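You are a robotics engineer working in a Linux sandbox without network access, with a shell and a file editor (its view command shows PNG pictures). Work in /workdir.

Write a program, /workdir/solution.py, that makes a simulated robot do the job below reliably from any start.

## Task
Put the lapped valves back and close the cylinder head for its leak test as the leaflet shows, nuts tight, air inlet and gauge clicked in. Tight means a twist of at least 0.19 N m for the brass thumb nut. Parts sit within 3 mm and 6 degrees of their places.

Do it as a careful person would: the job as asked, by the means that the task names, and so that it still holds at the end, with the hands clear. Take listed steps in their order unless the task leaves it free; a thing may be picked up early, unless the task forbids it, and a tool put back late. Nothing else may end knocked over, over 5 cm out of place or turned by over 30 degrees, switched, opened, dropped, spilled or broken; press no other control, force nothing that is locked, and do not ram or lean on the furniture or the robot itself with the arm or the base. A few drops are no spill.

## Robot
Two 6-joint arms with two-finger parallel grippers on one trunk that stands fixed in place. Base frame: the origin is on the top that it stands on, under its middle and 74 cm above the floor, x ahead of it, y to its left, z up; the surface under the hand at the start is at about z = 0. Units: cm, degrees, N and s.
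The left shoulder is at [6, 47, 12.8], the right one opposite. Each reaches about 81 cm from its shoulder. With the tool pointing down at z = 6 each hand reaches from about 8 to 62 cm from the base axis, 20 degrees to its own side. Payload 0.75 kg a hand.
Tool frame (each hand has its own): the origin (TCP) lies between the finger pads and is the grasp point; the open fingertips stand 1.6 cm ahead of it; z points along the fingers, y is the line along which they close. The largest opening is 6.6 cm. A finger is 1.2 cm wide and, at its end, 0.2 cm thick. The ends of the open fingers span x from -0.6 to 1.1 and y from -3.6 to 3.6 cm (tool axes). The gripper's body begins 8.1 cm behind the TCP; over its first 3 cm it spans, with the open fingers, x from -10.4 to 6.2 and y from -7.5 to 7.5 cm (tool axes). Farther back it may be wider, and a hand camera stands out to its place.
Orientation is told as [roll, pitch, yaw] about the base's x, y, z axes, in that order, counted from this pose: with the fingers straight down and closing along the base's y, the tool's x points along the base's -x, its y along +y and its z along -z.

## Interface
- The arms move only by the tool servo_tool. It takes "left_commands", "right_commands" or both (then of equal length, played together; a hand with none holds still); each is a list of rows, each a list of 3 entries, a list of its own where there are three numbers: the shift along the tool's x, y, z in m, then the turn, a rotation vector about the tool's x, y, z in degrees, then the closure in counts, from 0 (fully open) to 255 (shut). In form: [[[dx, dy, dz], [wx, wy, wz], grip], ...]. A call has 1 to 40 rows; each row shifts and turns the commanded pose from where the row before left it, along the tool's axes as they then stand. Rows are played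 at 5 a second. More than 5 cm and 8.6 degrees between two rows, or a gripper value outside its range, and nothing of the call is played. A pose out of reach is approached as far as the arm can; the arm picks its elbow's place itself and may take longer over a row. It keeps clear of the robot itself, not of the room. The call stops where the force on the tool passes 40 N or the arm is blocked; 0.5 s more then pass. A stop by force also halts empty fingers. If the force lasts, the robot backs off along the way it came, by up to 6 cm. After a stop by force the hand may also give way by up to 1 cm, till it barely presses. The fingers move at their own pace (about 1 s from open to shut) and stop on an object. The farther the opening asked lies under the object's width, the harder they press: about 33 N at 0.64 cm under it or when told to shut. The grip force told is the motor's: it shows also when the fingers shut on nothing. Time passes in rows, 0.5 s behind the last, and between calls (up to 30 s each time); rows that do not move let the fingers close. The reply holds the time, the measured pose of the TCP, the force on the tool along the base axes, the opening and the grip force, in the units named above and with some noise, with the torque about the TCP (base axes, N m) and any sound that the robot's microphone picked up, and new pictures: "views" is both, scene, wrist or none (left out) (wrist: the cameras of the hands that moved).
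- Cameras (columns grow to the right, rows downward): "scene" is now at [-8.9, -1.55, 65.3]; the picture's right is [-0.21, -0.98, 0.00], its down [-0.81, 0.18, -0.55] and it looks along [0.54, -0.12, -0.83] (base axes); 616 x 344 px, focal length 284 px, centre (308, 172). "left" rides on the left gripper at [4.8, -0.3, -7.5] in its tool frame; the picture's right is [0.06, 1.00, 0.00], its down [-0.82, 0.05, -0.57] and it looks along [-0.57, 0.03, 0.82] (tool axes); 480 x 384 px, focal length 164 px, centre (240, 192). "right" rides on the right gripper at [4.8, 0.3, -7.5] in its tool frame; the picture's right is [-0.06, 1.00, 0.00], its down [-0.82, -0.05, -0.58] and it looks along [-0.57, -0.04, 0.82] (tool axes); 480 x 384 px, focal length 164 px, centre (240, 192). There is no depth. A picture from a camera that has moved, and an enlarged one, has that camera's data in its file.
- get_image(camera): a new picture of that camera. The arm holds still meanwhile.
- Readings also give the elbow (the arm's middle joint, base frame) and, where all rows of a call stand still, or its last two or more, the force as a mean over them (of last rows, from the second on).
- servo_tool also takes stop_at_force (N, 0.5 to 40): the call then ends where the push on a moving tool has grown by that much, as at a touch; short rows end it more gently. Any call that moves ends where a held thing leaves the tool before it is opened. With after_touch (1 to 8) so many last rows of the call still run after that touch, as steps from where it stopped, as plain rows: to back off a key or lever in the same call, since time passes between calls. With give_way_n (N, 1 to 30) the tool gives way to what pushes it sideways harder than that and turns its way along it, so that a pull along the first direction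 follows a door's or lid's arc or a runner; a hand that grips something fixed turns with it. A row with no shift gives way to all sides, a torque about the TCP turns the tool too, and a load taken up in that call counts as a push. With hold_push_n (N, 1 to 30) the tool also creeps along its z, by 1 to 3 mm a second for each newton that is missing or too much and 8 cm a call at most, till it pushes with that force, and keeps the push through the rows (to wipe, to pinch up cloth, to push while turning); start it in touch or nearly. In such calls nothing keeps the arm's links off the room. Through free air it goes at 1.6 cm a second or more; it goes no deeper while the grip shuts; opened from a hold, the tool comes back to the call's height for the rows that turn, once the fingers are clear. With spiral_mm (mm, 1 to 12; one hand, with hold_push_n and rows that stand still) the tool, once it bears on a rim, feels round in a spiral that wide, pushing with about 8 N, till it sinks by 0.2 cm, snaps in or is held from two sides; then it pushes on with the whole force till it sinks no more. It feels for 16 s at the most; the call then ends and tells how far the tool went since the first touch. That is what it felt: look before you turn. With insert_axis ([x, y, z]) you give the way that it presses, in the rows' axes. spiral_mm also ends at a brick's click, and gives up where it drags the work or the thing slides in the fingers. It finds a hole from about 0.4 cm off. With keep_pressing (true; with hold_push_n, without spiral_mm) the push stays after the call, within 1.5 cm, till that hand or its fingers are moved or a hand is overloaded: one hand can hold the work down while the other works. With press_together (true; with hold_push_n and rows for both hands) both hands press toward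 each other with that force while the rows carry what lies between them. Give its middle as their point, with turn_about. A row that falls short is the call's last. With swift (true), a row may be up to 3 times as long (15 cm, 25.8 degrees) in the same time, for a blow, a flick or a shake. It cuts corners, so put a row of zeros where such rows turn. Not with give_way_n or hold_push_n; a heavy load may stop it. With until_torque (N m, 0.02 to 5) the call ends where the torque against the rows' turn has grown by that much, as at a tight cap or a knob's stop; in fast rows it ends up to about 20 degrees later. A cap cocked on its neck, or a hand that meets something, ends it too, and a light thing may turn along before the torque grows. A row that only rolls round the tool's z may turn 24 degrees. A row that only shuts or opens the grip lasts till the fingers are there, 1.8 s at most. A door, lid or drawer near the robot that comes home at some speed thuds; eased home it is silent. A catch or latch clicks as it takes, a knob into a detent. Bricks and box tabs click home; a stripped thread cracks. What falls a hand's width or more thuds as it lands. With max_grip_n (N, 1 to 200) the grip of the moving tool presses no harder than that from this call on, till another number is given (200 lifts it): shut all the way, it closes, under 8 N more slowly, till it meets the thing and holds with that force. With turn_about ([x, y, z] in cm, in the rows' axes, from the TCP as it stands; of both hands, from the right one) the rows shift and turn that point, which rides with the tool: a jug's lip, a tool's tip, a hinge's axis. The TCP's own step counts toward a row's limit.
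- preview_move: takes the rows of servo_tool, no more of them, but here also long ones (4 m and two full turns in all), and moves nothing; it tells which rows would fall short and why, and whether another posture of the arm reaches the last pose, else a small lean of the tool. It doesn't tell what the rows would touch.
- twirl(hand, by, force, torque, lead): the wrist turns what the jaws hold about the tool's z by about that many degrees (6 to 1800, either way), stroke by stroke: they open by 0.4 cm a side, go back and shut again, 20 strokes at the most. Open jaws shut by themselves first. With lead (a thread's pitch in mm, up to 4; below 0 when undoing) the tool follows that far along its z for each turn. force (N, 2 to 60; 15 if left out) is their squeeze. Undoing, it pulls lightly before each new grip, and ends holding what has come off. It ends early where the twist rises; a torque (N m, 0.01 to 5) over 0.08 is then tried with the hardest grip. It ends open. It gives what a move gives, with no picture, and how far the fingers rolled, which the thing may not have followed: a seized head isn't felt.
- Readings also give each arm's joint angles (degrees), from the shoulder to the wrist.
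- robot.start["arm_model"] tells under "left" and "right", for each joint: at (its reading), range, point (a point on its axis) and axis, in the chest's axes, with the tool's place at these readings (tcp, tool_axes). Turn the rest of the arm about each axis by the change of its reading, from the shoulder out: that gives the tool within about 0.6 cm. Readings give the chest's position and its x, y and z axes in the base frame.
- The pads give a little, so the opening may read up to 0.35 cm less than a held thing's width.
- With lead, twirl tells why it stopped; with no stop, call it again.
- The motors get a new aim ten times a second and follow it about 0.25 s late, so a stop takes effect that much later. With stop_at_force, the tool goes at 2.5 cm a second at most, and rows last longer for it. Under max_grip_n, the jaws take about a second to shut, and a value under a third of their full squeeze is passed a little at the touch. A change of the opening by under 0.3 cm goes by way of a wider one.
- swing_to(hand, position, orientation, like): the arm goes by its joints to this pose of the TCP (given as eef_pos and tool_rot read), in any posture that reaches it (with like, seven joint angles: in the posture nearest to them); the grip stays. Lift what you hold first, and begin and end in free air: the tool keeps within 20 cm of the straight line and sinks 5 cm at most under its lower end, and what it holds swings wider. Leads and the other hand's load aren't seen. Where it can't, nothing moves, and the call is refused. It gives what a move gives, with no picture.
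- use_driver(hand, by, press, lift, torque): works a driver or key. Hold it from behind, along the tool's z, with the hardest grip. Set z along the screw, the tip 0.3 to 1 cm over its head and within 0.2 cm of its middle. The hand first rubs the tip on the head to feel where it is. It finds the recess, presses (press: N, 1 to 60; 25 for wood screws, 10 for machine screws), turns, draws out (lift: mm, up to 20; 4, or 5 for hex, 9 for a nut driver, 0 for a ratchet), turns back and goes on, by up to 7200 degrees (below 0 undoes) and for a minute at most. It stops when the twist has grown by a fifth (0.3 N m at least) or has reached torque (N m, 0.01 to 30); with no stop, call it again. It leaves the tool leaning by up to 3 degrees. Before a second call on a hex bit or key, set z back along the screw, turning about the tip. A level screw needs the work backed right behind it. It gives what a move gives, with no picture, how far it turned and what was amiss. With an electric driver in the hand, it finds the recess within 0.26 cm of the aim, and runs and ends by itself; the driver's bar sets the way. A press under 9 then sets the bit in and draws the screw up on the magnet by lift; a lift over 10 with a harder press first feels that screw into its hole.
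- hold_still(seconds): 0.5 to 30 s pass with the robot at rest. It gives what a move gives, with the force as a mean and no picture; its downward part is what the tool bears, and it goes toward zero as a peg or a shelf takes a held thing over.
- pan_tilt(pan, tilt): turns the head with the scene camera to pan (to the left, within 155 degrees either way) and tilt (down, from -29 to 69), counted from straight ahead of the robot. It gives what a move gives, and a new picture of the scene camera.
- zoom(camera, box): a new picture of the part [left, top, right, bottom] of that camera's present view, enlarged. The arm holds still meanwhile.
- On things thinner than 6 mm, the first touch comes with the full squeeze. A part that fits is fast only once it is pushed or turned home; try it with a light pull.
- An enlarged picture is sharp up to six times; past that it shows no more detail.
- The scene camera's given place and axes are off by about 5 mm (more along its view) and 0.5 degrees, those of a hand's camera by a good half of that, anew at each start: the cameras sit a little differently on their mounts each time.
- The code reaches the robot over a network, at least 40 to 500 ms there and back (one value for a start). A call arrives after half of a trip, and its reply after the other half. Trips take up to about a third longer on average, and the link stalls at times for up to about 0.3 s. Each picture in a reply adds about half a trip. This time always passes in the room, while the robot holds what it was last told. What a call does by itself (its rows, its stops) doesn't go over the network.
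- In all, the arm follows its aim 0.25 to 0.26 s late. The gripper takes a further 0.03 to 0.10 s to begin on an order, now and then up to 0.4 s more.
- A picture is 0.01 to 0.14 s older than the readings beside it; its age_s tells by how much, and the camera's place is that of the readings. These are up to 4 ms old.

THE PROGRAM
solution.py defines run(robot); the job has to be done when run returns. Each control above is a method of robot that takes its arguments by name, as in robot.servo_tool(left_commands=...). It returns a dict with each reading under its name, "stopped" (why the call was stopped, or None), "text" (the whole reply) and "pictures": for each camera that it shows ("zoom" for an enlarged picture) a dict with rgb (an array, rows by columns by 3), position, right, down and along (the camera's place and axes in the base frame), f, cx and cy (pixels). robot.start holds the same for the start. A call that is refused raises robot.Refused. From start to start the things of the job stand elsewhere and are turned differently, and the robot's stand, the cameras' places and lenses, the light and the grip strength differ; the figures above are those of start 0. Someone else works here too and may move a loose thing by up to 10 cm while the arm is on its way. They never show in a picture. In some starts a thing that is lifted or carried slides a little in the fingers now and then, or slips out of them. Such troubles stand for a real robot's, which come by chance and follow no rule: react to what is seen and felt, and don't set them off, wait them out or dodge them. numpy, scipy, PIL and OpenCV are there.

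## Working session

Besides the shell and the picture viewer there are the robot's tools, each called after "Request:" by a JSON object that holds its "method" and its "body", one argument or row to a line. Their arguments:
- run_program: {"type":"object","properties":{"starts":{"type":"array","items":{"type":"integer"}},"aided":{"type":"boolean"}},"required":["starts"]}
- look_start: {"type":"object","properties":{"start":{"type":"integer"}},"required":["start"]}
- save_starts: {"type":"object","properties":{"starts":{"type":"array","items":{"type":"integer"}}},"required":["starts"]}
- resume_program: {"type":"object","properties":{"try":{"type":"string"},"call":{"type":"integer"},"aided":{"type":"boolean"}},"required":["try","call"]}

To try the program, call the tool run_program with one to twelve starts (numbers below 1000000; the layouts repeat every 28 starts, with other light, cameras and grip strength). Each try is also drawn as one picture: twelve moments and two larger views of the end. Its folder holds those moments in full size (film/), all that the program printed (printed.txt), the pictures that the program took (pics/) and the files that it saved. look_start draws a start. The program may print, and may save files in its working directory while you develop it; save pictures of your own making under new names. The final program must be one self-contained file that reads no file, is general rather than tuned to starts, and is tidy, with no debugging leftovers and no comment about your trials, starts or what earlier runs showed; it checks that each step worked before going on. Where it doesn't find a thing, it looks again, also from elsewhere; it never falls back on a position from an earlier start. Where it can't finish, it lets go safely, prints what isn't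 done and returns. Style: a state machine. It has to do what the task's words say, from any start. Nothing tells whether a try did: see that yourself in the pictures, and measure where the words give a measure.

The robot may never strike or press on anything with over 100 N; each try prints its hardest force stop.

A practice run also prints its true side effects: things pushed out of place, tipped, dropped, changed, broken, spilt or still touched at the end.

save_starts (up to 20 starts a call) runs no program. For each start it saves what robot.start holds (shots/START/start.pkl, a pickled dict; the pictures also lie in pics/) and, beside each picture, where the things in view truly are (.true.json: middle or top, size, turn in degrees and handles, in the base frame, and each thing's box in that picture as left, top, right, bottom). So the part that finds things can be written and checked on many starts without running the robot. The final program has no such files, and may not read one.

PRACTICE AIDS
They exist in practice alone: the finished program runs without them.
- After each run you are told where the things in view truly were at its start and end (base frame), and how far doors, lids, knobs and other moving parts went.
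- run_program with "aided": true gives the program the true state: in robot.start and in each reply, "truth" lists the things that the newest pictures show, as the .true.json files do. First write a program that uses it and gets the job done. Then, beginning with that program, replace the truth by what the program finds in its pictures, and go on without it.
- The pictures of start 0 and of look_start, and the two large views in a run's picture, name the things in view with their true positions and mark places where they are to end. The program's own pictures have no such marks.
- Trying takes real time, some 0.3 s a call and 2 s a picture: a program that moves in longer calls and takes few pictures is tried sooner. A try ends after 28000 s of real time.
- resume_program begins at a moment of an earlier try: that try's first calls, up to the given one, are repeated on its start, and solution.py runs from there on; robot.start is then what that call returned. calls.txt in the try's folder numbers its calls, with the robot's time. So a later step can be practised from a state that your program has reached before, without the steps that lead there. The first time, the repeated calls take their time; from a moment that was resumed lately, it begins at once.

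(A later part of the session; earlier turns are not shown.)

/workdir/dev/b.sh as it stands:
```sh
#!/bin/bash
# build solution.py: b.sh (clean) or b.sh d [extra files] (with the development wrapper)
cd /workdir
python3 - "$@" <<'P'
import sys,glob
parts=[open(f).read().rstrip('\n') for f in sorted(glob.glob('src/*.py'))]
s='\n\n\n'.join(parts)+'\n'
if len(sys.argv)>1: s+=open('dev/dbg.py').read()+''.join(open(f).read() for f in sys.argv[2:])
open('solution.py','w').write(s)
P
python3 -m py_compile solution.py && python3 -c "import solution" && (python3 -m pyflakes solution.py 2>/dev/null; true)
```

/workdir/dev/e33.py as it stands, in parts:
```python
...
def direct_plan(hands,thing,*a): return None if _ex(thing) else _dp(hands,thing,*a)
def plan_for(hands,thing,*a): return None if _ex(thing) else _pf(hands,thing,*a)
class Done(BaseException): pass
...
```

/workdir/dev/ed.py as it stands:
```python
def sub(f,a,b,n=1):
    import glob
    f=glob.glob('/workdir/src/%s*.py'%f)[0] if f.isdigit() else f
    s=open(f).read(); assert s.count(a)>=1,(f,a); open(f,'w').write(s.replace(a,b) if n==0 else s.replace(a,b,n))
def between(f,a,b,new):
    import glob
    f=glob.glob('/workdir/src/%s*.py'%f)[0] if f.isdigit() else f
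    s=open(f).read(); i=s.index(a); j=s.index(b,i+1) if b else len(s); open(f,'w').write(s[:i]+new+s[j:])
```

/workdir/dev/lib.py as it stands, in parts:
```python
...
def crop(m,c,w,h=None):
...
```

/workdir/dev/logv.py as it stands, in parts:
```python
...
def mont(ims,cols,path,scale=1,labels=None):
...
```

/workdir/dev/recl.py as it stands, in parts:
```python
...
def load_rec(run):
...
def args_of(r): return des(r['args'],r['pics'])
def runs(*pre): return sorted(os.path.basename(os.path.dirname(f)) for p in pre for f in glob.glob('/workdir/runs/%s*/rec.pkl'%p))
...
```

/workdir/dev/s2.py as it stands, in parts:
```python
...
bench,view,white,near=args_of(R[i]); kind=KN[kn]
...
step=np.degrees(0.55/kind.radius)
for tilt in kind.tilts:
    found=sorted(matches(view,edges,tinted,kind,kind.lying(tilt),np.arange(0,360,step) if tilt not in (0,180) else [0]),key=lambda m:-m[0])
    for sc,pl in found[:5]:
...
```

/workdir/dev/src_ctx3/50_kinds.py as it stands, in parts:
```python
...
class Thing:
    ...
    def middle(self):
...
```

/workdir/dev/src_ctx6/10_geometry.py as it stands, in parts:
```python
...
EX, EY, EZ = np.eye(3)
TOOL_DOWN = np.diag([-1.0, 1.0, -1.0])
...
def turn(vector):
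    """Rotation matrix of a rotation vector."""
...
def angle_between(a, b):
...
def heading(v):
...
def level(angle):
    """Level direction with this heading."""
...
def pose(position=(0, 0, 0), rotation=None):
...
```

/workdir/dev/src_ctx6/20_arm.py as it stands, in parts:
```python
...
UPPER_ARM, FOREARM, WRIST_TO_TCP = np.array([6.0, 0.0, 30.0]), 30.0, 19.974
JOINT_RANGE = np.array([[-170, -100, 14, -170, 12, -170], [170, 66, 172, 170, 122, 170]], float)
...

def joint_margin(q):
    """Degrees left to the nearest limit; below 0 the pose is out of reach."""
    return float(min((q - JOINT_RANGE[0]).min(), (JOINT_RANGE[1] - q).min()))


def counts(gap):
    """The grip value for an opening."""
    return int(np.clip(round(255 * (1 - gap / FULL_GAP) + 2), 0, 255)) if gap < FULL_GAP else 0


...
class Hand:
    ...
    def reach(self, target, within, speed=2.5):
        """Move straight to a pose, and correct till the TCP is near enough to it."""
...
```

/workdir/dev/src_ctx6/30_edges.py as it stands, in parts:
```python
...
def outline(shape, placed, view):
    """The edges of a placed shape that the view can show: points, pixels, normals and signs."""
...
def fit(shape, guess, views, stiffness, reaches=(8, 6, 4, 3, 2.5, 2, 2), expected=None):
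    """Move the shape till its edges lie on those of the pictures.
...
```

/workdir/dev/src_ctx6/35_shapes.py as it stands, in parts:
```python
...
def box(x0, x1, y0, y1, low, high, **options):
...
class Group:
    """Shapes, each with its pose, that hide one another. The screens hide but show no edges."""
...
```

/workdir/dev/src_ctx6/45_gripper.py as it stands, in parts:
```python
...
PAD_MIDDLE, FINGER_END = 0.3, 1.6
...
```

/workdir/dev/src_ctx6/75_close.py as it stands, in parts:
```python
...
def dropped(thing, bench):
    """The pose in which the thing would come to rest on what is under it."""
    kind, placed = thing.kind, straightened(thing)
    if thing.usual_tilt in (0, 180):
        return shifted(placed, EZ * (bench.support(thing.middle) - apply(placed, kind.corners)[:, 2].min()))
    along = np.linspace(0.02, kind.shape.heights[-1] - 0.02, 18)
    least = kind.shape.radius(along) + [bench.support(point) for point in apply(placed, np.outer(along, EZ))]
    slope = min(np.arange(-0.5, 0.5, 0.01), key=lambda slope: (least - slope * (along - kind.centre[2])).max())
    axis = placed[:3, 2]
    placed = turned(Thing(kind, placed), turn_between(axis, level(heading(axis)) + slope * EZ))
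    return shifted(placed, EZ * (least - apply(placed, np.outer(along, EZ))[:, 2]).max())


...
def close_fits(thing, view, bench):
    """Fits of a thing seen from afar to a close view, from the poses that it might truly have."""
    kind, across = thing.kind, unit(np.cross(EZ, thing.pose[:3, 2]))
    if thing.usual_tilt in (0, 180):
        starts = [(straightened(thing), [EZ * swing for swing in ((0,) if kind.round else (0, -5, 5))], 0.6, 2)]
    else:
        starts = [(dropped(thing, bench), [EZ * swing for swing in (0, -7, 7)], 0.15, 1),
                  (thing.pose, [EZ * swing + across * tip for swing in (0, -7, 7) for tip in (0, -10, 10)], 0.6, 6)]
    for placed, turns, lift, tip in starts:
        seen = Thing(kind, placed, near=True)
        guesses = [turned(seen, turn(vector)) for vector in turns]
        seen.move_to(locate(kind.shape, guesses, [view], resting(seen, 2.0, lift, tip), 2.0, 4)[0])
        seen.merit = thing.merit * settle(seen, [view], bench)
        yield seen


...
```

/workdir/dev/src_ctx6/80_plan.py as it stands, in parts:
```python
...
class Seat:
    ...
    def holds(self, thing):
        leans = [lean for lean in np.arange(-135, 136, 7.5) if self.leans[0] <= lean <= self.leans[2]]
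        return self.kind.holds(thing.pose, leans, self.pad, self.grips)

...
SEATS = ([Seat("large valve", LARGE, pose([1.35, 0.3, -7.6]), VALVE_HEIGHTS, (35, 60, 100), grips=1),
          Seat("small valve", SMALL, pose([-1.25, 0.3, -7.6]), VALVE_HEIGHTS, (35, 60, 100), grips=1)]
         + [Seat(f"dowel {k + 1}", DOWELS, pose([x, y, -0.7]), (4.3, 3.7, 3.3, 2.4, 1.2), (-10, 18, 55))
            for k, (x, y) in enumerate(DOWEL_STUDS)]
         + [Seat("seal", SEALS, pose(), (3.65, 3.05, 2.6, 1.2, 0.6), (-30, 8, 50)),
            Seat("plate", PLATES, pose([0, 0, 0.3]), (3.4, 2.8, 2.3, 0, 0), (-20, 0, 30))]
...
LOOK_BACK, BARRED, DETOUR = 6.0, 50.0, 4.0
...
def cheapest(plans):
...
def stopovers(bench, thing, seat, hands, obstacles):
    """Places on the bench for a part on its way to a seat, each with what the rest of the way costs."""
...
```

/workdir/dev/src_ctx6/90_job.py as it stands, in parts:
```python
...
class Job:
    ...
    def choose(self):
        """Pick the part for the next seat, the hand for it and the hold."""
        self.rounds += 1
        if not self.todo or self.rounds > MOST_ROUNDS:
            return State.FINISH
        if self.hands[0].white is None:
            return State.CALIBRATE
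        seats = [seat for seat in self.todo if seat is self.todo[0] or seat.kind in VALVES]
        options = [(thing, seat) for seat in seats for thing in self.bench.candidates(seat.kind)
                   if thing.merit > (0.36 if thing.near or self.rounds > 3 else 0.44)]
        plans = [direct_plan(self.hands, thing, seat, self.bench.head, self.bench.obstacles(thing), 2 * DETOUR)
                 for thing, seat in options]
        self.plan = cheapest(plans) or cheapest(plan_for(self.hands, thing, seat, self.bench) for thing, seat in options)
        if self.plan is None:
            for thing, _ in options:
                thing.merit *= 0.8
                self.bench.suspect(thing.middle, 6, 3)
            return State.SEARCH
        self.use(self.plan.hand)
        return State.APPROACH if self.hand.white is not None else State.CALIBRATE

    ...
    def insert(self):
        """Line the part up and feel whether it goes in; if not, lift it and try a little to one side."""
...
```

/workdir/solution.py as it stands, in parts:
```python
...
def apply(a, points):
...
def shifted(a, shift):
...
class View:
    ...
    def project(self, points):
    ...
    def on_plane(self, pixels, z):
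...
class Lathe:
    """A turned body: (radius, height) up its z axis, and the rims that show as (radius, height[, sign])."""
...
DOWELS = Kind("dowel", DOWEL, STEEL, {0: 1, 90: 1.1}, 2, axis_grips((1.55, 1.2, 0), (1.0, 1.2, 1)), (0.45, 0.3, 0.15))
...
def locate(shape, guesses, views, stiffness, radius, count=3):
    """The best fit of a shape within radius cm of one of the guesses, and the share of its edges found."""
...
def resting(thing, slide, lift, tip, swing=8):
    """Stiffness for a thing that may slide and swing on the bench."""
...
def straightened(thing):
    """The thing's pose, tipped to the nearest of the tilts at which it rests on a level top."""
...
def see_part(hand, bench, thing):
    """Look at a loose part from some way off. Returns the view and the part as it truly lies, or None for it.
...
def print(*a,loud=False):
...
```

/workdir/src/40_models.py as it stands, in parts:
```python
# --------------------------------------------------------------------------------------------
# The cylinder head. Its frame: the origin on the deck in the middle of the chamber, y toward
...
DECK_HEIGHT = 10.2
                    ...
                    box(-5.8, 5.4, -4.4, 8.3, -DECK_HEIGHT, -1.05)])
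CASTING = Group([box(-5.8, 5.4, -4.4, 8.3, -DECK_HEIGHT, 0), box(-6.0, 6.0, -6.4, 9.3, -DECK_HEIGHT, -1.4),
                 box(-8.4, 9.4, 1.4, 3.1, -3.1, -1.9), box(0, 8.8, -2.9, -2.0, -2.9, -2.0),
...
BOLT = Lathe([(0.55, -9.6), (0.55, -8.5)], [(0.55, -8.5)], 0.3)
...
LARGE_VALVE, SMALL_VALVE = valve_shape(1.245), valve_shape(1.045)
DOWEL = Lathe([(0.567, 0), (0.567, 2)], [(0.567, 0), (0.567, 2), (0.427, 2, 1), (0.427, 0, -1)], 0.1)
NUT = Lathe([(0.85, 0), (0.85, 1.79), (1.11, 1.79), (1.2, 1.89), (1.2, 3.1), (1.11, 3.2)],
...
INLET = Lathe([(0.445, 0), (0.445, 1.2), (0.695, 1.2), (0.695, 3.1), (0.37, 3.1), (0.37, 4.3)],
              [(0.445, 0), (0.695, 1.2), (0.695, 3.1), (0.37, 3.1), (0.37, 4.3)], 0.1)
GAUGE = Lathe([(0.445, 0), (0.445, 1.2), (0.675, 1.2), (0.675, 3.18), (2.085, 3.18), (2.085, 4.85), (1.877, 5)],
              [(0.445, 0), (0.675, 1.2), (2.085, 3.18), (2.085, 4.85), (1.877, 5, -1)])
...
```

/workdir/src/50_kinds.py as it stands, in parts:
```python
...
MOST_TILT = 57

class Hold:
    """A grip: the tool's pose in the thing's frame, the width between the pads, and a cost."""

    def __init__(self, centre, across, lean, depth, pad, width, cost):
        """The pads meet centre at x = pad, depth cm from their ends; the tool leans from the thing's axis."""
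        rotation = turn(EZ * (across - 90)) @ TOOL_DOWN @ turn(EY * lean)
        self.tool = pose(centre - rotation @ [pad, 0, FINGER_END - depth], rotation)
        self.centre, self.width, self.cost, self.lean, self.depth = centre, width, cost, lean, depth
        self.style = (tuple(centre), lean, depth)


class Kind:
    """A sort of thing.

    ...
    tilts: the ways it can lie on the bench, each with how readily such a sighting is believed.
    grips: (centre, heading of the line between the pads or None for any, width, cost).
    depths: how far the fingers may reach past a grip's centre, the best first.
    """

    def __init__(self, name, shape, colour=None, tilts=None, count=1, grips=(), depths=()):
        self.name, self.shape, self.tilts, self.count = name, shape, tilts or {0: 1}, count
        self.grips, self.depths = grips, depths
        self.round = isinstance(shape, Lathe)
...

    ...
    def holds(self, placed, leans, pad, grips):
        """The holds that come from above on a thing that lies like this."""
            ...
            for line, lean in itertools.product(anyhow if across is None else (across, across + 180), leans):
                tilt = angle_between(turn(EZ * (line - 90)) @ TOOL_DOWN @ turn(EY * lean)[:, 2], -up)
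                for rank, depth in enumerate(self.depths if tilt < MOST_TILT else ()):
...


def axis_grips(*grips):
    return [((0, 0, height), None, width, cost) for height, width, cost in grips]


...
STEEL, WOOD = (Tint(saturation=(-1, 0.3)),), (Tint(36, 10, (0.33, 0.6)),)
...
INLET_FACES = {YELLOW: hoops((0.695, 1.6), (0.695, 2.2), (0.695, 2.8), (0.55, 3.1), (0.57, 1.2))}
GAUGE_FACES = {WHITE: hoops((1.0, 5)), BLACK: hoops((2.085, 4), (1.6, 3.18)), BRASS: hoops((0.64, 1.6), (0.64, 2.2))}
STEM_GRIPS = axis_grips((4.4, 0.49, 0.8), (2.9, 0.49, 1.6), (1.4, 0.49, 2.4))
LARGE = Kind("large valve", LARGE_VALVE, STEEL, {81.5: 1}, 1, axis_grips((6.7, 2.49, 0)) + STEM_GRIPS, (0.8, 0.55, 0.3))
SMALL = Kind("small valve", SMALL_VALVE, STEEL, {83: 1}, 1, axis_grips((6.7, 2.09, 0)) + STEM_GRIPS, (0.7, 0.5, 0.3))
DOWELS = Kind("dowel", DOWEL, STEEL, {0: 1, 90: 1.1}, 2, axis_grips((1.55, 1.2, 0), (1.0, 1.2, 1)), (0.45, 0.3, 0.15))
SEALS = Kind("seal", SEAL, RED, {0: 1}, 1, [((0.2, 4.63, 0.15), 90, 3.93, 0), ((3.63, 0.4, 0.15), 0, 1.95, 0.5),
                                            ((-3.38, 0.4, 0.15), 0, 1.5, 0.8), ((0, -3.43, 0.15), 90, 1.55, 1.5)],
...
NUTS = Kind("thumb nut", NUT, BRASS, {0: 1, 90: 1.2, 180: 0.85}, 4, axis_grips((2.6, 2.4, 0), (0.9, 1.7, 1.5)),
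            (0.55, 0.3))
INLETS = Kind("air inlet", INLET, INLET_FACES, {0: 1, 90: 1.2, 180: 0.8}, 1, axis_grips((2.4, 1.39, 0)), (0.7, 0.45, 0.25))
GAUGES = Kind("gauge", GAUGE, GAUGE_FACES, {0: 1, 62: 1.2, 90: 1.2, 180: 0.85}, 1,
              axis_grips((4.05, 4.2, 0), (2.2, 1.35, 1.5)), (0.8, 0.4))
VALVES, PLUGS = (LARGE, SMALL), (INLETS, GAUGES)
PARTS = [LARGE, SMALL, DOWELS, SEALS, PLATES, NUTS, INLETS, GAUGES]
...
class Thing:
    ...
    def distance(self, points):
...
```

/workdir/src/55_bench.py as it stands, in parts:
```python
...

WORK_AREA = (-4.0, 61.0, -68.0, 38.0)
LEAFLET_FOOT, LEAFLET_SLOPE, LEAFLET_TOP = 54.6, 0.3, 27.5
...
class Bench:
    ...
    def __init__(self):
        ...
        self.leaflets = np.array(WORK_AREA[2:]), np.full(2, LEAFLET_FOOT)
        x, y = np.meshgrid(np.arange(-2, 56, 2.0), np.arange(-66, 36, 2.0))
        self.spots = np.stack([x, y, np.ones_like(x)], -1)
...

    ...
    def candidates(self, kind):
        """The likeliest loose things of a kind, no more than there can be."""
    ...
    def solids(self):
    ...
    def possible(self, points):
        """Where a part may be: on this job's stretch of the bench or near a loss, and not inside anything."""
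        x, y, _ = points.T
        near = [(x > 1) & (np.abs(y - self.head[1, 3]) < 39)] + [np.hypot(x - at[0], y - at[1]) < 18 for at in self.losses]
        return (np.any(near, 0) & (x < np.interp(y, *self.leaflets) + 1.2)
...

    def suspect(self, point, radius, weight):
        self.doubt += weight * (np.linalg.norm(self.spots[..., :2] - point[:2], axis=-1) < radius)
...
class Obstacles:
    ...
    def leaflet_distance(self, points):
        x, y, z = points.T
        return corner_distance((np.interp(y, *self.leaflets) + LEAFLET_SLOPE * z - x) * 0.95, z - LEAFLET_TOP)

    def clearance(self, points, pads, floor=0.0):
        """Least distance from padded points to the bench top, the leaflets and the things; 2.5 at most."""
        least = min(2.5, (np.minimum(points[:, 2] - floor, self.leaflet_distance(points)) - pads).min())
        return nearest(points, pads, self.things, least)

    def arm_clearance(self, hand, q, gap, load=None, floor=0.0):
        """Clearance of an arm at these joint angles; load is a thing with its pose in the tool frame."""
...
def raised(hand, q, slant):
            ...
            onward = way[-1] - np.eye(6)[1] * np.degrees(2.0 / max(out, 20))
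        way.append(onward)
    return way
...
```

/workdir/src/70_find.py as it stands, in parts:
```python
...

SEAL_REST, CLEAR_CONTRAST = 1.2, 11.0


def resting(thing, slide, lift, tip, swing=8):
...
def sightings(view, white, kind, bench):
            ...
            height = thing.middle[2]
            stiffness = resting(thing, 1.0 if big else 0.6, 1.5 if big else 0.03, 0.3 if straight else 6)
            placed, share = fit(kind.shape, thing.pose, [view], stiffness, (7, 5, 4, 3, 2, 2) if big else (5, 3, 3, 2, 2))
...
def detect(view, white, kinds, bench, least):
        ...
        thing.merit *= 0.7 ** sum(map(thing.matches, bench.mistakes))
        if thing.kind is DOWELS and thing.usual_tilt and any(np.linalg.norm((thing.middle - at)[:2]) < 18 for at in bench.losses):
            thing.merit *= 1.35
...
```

View /workdir/v/a.png

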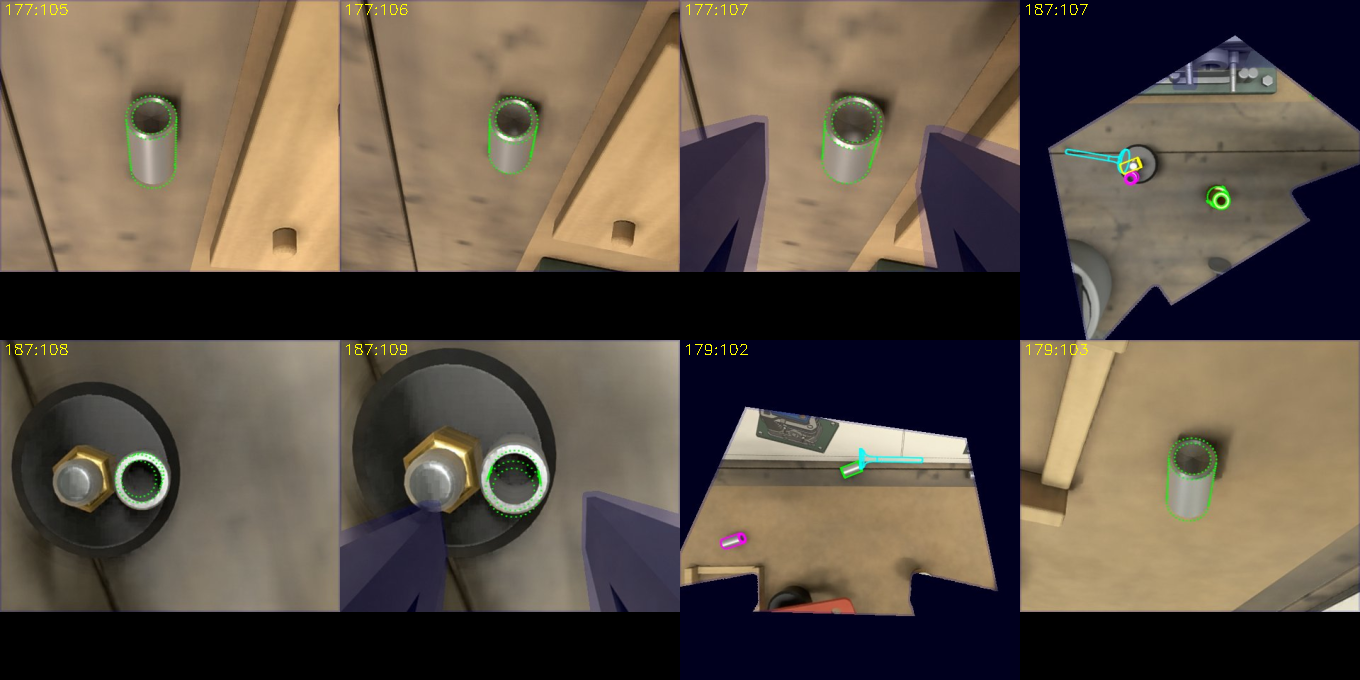

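```bash
cd /workdir/dev && cat r5.py; cat > s7.py <<'E'
from recl import *
import solution as S
rows=[]
for run in runs('031','033'):
    for r in load_rec(run):
        if r['fn']=='see_part' and r['args'][2][1]=='dowel':
            h,b,t=args_of(r)
            tr=[x for x in r['truth'] if 'dowel' in x['name'] and np.linalg.norm((np.array(x['centre'])-t.middle)[:2])<2.2]
            if not tr: continue
            view,seen=see_part(h,b,t)
            if seen is None: continue
            x=tr[0]; out=[]
            for rad in (0.55,0.567,0.585,0.6,0.615):
                sh=Lathe([(rad,0),(rad,2)],[(rad,0),(rad,2),(0.427,2,1),(0.427,0,-1)],0.1)
                g=straightened(seen); m=apply(g,DOWELS.middle); z=x['centre'][2]
                g=shifted(g,view.on_plane(view.project(seen.middle),z)-m)
                out.append(locate(sh,[g],[view],resting(seen,1,0.05,0.6),0.35,2)[1])
            print(run[-3:],r['n'],h.side[0],'tilt',x['tilt'],'dz %.2f'%(seen.middle[2]-x['centre'][2]),np.round(out,2)); rows.append((x['tilt']>45,out))
for k in (0,1): print(k,np.mean([o for l,o in rows if l==k],0).round(3))
E
python3 s7.py | tail -60
```

```text
# replay see_part + see_part_again chains; error against truth
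from q1 import *
cv2.setNumThreads(1); out=[]
for run in runs(*sys.argv[1:]):
    R=load_rec(run)
    if not R: continue
    off=offset_of(R); s=None
    for r in R:
        if r['fn']=='see_part': v,s=see_part(*args_of(r))
        if r['fn']=='see_part_again' and s is not None:
            hand,b,thing,v1=args_of(r); ok=see_part_again(hand,b,s,v)
            c=[x for x in r['truth'] if x['name'].split()[-1]==s.kind.name.split()[-1]]
            x=min(c,key=lambda x:np.linalg.norm(x['centre']-s.middle+off),default=None)
            if x: out.append((run[-3:],r['n'],s.kind.name.split()[-1],ok,s.tilt,x['tilt'],x['centre'][2]-s.middle[2],np.linalg.norm(s.middle-thing.middle),np.linalg.norm((x['centre']-s.middle+off)[:2])))
for k in sorted(set(o[2] for o in out)): print(k,np.percentile([o[6] for o in out if o[2]==k and o[3]],[0,10,50,90,100]))
for o in out:
    if not o[3] or abs(o[4]-o[5])>3 or o[7]>0.25: print('%s %d %s %s tilt %.0f true %.0f dz %.2f vs old %.2f dxy %.1f'%o)
117 2 r tilt 0 dz 0.00 [0.63 0.64 0.72 0.71 0.57]
117 6 r tilt 0 dz -0.06 [0.75 0.83 0.65 0.46 0.35]
120 2 r tilt 0 dz -0.01 [0.52 0.61 0.5  0.37 0.31]
120 5 r tilt 0 dz 0.04 [0.49 0.64 0.63 0.54 0.43]
125 2 r tilt 0 dz 0.04 [0.54 0.67 0.66 0.58 0.46]
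125 5 r tilt 0 dz -0.00 [0.57 0.68 0.58 0.43 0.34]
127 2 r tilt 0 dz -0.04 [0.8  0.86 0.61 0.41 0.37]
127 6 r tilt 0 dz -0.19 [0.89 0.8  0.51 0.4  0.31]
132 2 r tilt 0 dz 0.03 [0.72 0.86 0.67 0.44 0.33]
132 6 r tilt 0 dz -0.00 [0.68 0.75 0.82 0.88 0.7 ]
168 30 r tilt 0 dz 0.08 [0.64 0.94 0.86 0.6  0.41]
168 37 r tilt 90 dz 0.08 [0.46 0.44 0.46 0.51 0.39]
168 41 r tilt 179 dz 0.02 [0.54 0.38 0.37 0.35 0.29]
168 105 r tilt 90 dz -0.05 [0.36 0.32 0.36 0.34 0.29]
168 109 r tilt 90 dz -0.00 [0.43 0.48 0.46 0.34 0.28]
168 113 r tilt 90 dz -0.07 [0.35 0.38 0.43 0.35 0.29]
168 117 r tilt 90 dz -0.04 [0.5  0.55 0.48 0.37 0.32]
170 35 r tilt 0 dz -0.01 [0.77 0.97 0.77 0.52 0.38]
170 39 r tilt 90 dz 0.44 [0.34 0.34 0.39 0.3  0.25]
170 43 r tilt 90 dz 0.22 [0.48 0.52 0.57 0.51 0.34]
170 105 r tilt 0 dz -0.02 [0.81 0.96 0.72 0.47 0.39]
170 110 r tilt 90 dz 0.65 [0.38 0.35 0.44 0.44 0.31]
170 111 r tilt 90 dz -0.06 [0.43 0.42 0.51 0.5  0.39]
170 112 r tilt 90 dz -0.05 [0.39 0.38 0.5  0.47 0.33]
170 116 r tilt 90 dz 0.22 [0.47 0.51 0.59 0.52 0.37]
174 31 r tilt 0 dz 0.07 [0.65 0.83 0.75 0.5  0.37]
177 35 r tilt 0 dz 0.07 [0.59 0.78 0.81 0.68 0.49]
177 42 r tilt 0 dz -0.00 [0.59 0.68 0.54 0.37 0.29]
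177 99 r tilt 0 dz -0.03 [0.8  0.94 0.71 0.47 0.39]
177 105 l tilt 90 dz 0.45 [0.41 0.42 0.47 0.52 0.43]
177 106 l tilt 90 dz 0.43 [0.36 0.46 0.47 0.56 0.51]
177 108 l tilt 90 dz 0.29 [0.34 0.38 0.44 0.44 0.34]
179 35 r tilt 0 dz 0.44 [0.44 0.58 0.75 0.68 0.55]
179 99 l tilt 0 dz 0.39 [0.4  0.52 0.73 0.76 0.57]
179 103 l tilt 90 dz 0.29 [0.43 0.44 0.54 0.48 0.35]
184 31 r tilt 0 dz 0.03 [0.63 0.77 0.69 0.52 0.46]
184 35 r tilt 0 dz -0.02 [0.71 0.78 0.52 0.39 0.32]
184 92 r tilt 0 dz 0.02 [0.77 0.96 0.75 0.5  0.39]
184 96 r tilt 0 dz 0.01 [0.79 0.95 0.75 0.51 0.39]
187 35 r tilt 0 dz -0.03 [0.81 0.97 0.77 0.52 0.36]
187 43 r tilt 0 dz -0.02 [0.79 0.91 0.69 0.45 0.34]
187 101 r tilt 0 dz 0.01 [0.72 0.87 0.72 0.51 0.39]
187 108 r tilt 0 dz -1.98 [0.58 0.77 0.66 0.51 0.39]
187 110 r tilt 0 dz -2.07 [0.38 0.42 0.43 0.4  0.52]
187 111 r tilt 0 dz -2.00 [0.39 0.35 0.33 0.28 0.33]
191 40 r tilt 0 dz -0.12 [0.88 0.94 0.65 0.44 0.38]
191 44 r tilt 90 dz 0.45 [0.32 0.28 0.41 0.31 0.27]
191 46 r tilt 90 dz -0.02 [0.37 0.41 0.35 0.26 0.28]
191 50 r tilt 90 dz 0.04 [0.4  0.51 0.52 0.42 0.33]
191 116 r tilt 0 dz -0.10 [0.61 0.63 0.46 0.37 0.31]
191 128 l tilt 90 dz 0.16 [0.38 0.38 0.48 0.46 0.35]
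0 [0.66 0.77 0.66 0.51 0.41]
1 [0.41 0.42 0.46 0.42 0.34]
```

```bash
cd /workdir/dev && cat > s8.py <<'E'
from recl import *
D=[]
for run in runs('031','033'):
    for r in load_rec(run):
        if r['fn']=='see_part' and r['args'][2][1]=='dowel':
            h,b,t=args_of(r)
            tr=[x for x in r['truth'] if 'dowel' in x['name'] and np.linalg.norm((np.array(x['centre'])-t.middle)[:2])<2.2]
            if not tr or h.side=='left' or tr[0]['centre'][2]>2: continue
            view,seen=see_part(h,b,t)
            if seen is None: continue
            g=straightened(seen); m=apply(g,DOWELS.middle); z=tr[0]['centre'][2]
            D.append((tr[0]['tilt']==90,view,seen,shifted(g,view.on_plane(view.project(seen.middle),z)-m)))
D=[d for d in D if d[0]]+[d for d in D if not d[0]][::2]
def shape(fl,rim,inn,e,c,sg):
    return Lathe([(rim,e),(fl,e+c),(fl,2-e-c),(rim,2-e)],[(rim,e),(rim,2-e),(inn,2-e,sg),(inn,e,-sg)],0.1)
def score(p):
    s=[(l,fit(shape(*p),g,[v],resting(seen,1,0.1,0.6),(6,4,3,2,2))[1]) for l,v,seen,g in D]
    return np.mean([x for l,x in s if l]),np.mean([x for l,x in s if not l])
p=[0.567,0.567,0.427,0,0.001,1]; best=score(p); print(best)
for it in range(2):
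    for k,vals in enumerate([(0.575,0.585,0.595,0.605),(0.55,0.56,0.567,0.575,0.585),(0.41,0.42,0.427,0.435,0.445),(-0.02,0,0.02,0.04),(0.001,0.03,0.06),(0,1)]):
        for v in vals:
            q=list(p); q[k]=v; s=score(q)
            if sum(s)>sum(best): p,best=q,s
    print(p,best)
ims=[]
for l,v,seen,g in D[:12]:
    pl=fit(shape(*p),g,[v],resting(seen,1,0.1,0.6),(6,4,3,2,2))[0]; im=v.rgb.copy()
    for u in outline(shape(*p),pl,v)[1]: cv2.circle(im,tuple(int(x) for x in np.rint(u*16)),6,(0,255,0),-1,cv2.LINE_AA,4)
    ims.append(cv2.resize(crop(im,v.project(apply(pl,DOWELS.middle)),150),None,fx=1.5,fy=1.5))
mont(ims,6,'/workdir/v/a.png',1)
E
python3 s8.py
```

```text
(np.float64(0.4238445887461062), np.float64(0.8064160784639359))
[0.595, 0.567, 0.427, 0.02, 0.001, 0] (np.float64(0.5284195129121682), np.float64(0.8414949270607524))
[0.595, 0.567, 0.427, 0.02, 0.001, 0] (np.float64(0.5284195129121682), np.float64(0.8414949270607524))
```

View /workdir/v/a.png

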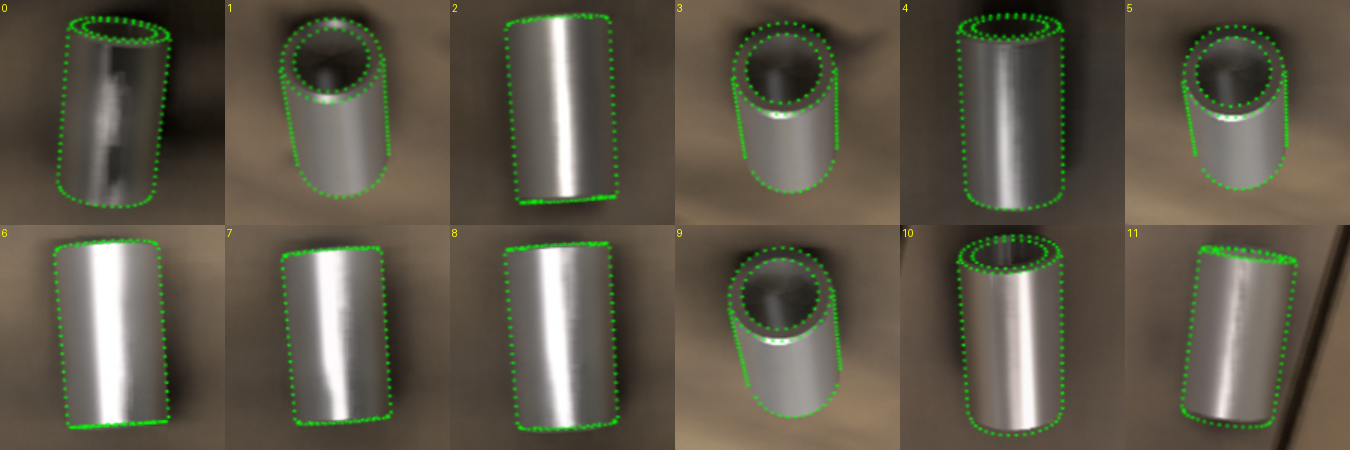

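```bash
cd /workdir && cat > /tmp/e.py <<'E'
import sys; sys.path.insert(0,'dev')
from ed import *
# models
sub('40','DOWEL = Lathe([(0.567, 0), (0.567, 2)], [(0.567, 0), (0.567, 2), (0.427, 2, 1), (0.427, 0, -1)], 0.1)',
 'DOWEL = Lathe([(0.595, 0.02), (0.595, 1.98)], [(0.567, 0.02), (0.567, 1.98), (0.427, 1.98, 1), (0.427, 0.02, -1)], 0.1)')
between('40','CASTING = Group','# ------','''BOLT = Lathe([(0.7, -DECK_HEIGHT), (0.7, -8.5)], [(0.55, -8.5)])
CASTING = Group([box(-5.8, 5.4, -4.4, 8.3, -DECK_HEIGHT, 0), box(-6.0, 6.0, -6.4, 9.3, -DECK_HEIGHT, -1.4),
                 box(-8.4, 9.4, 1.4, 3.1, -3.1, -1.9), box(0, 8.8, -2.9, -2.0, -2.9, -2.0), box(-8.4, 0, -2.9, -1.9, -5.9, -5.0)]
                + [(BOLT, pose([x, y, 0])) for x in (-6.3, 6.3) for y in (-6.75, 9.75)])
BASE_PLATE = box(-7.5, 7.5, -7.9, 10.9, -DECK_HEIGHT, -9.0)

''')
# arm
between('20','def joint_margin','def counts','''def overhang(q):
    """How far the wrist stands out from the shoulder's upright axis, on which the arm has no heading."""
    return (turn(EY * q[1]) @ UPPER_ARM)[0] + FOREARM * np.sin(np.radians(q[1] + q[2]))


def joint_margin(q):
    """Degrees left to the nearest limit; below 0 the pose is out of reach."""
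    return float(min((q - JOINT_RANGE[0]).min(), (JOINT_RANGE[1] - q).min(), 3 * (overhang(q) - 6)))


''')
sub('55','''        way.append(onward)''','''        way.append(onward if overhang(onward) > 6 else way[-1])''')
# holds
between('50','class Hold','class Kind','''class Hold:
    """A grip: the tool's pose in the thing's frame, the width between the pads, and a cost."""

    def __init__(self, centre, rotation, lean, depth, pad, width, cost):
        """The pads meet centre at x = pad, depth cm from their ends; the tool leans from the thing's axis."""
        self.tool = pose(centre - rotation @ [pad, 0, FINGER_END - depth], rotation)
        self.centre, self.width, self.cost, self.lean, self.depth = centre, width, cost, lean, depth
        self.style = (centre[2], lean, depth, width)


''')
sub('50','''    depths: how far the fingers may reach past a grip's centre, the best first.
''','''    depths: how far the fingers may reach past a grip's centre, the best first.
    end_grip: for a grip along its axis, the height of its centre, the width, and how far off the axis it is.
''')
sub('50','''count=1, grips=(), depths=()):''','''count=1, grips=(), depths=(), end_grip=None):''')
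sub('50','''self.grips, self.depths = grips, depths''','''self.grips, self.depths, self.end_grip = grips, depths, end_grip''')
between('50','''                tilt = angle_between(turn(EZ * (line''','def axis_grips','''                rotation = turn(EZ * (line - 90)) @ TOOL_DOWN @ turn(EY * lean)
                tilt = angle_between(rotation[:, 2], -up)
                for rank, depth in enumerate(self.depths if tilt < MOST_TILT else ()):
                    extra = 0.4 * rank + (tilt / 50) ** 2 + 3 * (level(line) @ up) ** 2
                    yield Hold(np.array(centre, float), rotation, lean, depth, pad, width, cost + extra)

    def end_holds(self, placed, pad):
        """The holds end to end on a turned part that is on its side, as when it has rolled against something."""
        up = placed[2, :3]
        if self.end_grip is None or abs(up[2]) > 0.5:
            return
        height, width, off_axis = self.end_grip
        for tilt, way, depth in itertools.product(range(-48, 49, 12), (1, -1), (0.3, 0.0)):
            out = level(heading(up) + tilt)
            rotation = np.array([np.cross(out, way * EZ), way * EZ, -out]).T
            yield Hold(off_axis * out + height * EZ, rotation, 90 * way, depth, pad, width, 3 - depth + (tilt / 50) ** 2)


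''')
between('50','LARGE = Kind','SEALS = Kind','''LARGE, SMALL = (Kind(name, shape, STEEL, {tilt: 1}, 1, axis_grips((6.7, 2 * radius, 0)) + STEM_GRIPS, depths,
                     (6.55, 0.5, radius - 0.3))
                for name, shape, radius, tilt, depths in [("large valve", LARGE_VALVE, 1.245, 81.5, (0.8, 0.55, 0.3)),
                                                          ("small valve", SMALL_VALVE, 1.045, 83, (0.7, 0.5, 0.3))])
DOWELS = Kind("dowel", DOWEL, STEEL, {0: 1, 90: 1.1}, 2, axis_grips((1.55, 1.2, 0), (1.0, 1.2, 1)), (0.45, 0.3, 0.15),
              (1.0, 2.0, 0))
''')
sub('50','''            (0.55, 0.3))
INLETS = Kind("air inlet", INLET, INLET_FACES, {0: 1, 90: 1.2, 180: 0.8}, 1, axis_grips((2.4, 1.39, 0)), (0.7, 0.45, 0.25))
GAUGES = Kind("gauge", GAUGE, GAUGE_FACES, {0: 1, 62: 1.2, 90: 1.2, 180: 0.85}, 1,
              axis_grips((4.05, 4.2, 0), (2.2, 1.35, 1.5)), (0.8, 0.4))''','''            (0.55, 0.3), (1.6, 3.2, 0))
INLETS = Kind("air inlet", INLET, INLET_FACES, {0: 1, 90: 1.2, 180: 0.8}, 1, axis_grips((2.4, 1.39, 0)), (0.7, 0.45, 0.25),
              (2.15, 4.3, 0))
GAUGES = Kind("gauge", GAUGE, GAUGE_FACES, {0: 1, 62: 1.2, 90: 1.2, 180: 1.15}, 1,
              axis_grips((4.05, 4.2, 0), (2.2, 1.35, 1.5)), (0.8, 0.4), (2.5, 5.0, 0))''')
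sub('80','''        return self.kind.holds(thing.pose, leans, self.pad, self.grips)''','''        yield from self.kind.holds(thing.pose, leans, self.pad, self.grips)
        if self not in SEATS:
            yield from self.kind.end_holds(thing.pose, self.pad)''')
between('80','def plan_for',None,'''def detour(hands, thing, seat, bench, best=None):
    """The best plan that takes a thing to a handier place on the bench, if it beats the best one so far."""
    obstacles = bench.obstacles(thing)
    for rest, hand, stop in stopovers(bench, thing, seat, hands, obstacles):
        bound = (BARRED if best is None else best.cost) - rest - DETOUR
        plan = direct_plan([hand], thing, stop, bench.head, obstacles, bound)
        if plan is not None:
            plan.cost += rest + DETOUR
            best = plan
    return best


def plan_for(hands, thing, seat, bench):
    """The best first move that brings a thing toward a seat: straight there, or by way of the bench."""
    best = direct_plan(hands, thing, seat, bench.head, bench.obstacles(thing))
    return best if best is not None and best.cost < 2 * DETOUR else detour(hands, thing, seat, bench, best)


def clearing_plan(hands, thing, bench):
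    """A plan that takes a small part out of the way of this one, or None."""
    seats = {seat.kind: seat for seat in SEATS if seat.kind.round}
    return cheapest(detour(hands, other, seats[kind], bench) for kind in seats for other in bench.candidates(kind)
                    if other is not thing and other.merit > 0.45 and other.distance(thing.corners).min() < 3.5)
''')
sub('90','''        if self.plan is None:
            for thing, _ in options:''','''        self.plan = self.plan or cheapest(clearing_plan(self.hands, thing, self.bench) for thing, _ in options
                                          if thing.near and thing.merit > 0.42)
        if self.plan is None:
            for thing, _ in options:''')
sub('90','self.bench.suspect(thing.middle, 6, 3)','self.bench.suspect(thing.middle, 6, 3 * (self.rounds % 3 == 1))')
# bench
sub('55','np.arange(-2, 56, 2.0)','np.arange(-4, 58, 2.0)')
sub('55','WORK_AREA = (-4.0, 61.0','WORK_AREA = (-4.0, 61.0')
between('55','''        x, y, _ = points.T
        near =''','    def suspect','''        x, y, z = points.T
        return (((x > 1) & (np.abs(y - self.head[1, 3]) < 39) | self.near_loss(points, 32))
                & (x < np.interp(y, *self.leaflets) + LEAFLET_SLOPE * z)
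                & (np.min([solid.distance(points) for solid in self.solids()], 0) > 0))

    def near_loss(self, points, radius=20):
        return np.any([np.linalg.norm((points - at)[..., :2], axis=-1) < radius for at in self.losses], 0)

''')
sub('70','''any(np.linalg.norm((thing.middle - at)[:2]) < 18 for at in bench.losses):''','''bench.near_loss(thing.middle):''')
sub('70','''    for tilt in kind.tilts:
        straight = tilt in (0, 180)''','''    fallen = kind in PARTS and bench.near_loss(view.on_plane(view.size / 2, 0), 28)
    for tilt in list(kind.tilts) + PROPPED_TILTS.get(kind, []) * int(fallen):
        straight = tilt in (0, 180)''')
sub('70','''0.3 if straight else 6)''','''6 if fallen and big or not straight else 0.3)''')
sub('70','''SEAL_REST, CLEAR_CONTRAST = 1.2, 11.0
''','''SEAL_REST, CLEAR_CONTRAST = 1.2, 11.0
PROPPED_TILTS = {GAUGES: [28, 120, 152], INLETS: [55, 125], NUTS: [60, 120]}
''')
between('75','''    if thing.usual_tilt in (0, 180):
        starts''','''    for placed, turns, lift''','''    if min(thing.tilt, 180 - thing.tilt) < 18:
        starts = [(straightened(thing), [EZ * swing for swing in ((0,) if kind.round else (0, -5, 5))], 0.6, 2)]
        if kind is not DOWELS and bench.near_loss(thing.middle):
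            tips = [level(way) * (18 if kind.round else 9) for way in range(0, 360, 60)]
            starts += [(shifted(thing.pose, EZ * lift), [0 * EZ] + tips, 1.0, 8) for lift in (0, 1)]
    else:
        starts = [(dropped(thing, bench), [EZ * swing for swing in (0, -7, 7)], 0.15, 1),
                  (thing.pose, [EZ * swing + across * tip for swing in (0, -7, 7) for tip in (0, -10, 10)], 0.6, 6)]
''')
E
python3 /tmp/e.py && dev/b.sh d && cd dev && python3 s4.py 033_start184 "air inlet" 16.8 -27.1 | grep plan; python3 s4.py 033_start191 "air inlet" 14.1 -26.5 | grep plan;  python3 s4.py 033_start177 "thumb nut" 24.2 -24.9| grep plan; python3 s4.py 033_start179 "air inlet" 53.8 -21.1| grep plan; python3 s4.py 033_start191 "large valve" 26.8 -1.5| grep plan; python3 s2.py 032_start153 -44 gauge | grep "^\[" | sort -k6 -n | awk '$NF>0.2'
```

```text
plan None 12.635722637176514
plan (np.float64(12.395385837166664), 'bench', 90) 11.612717390060425
plan (np.float64(19.613582964346193), 'bench', 90) 5.95891809463501
plan None 8.933568239212036
plan None 30.326263904571533
[ 54.1 -13.    2.4] 27 0.21
[ 55.6 -13.4   1.6] 59 0.22
[ 53.5 -13.3   3.1] 151 0.27
```

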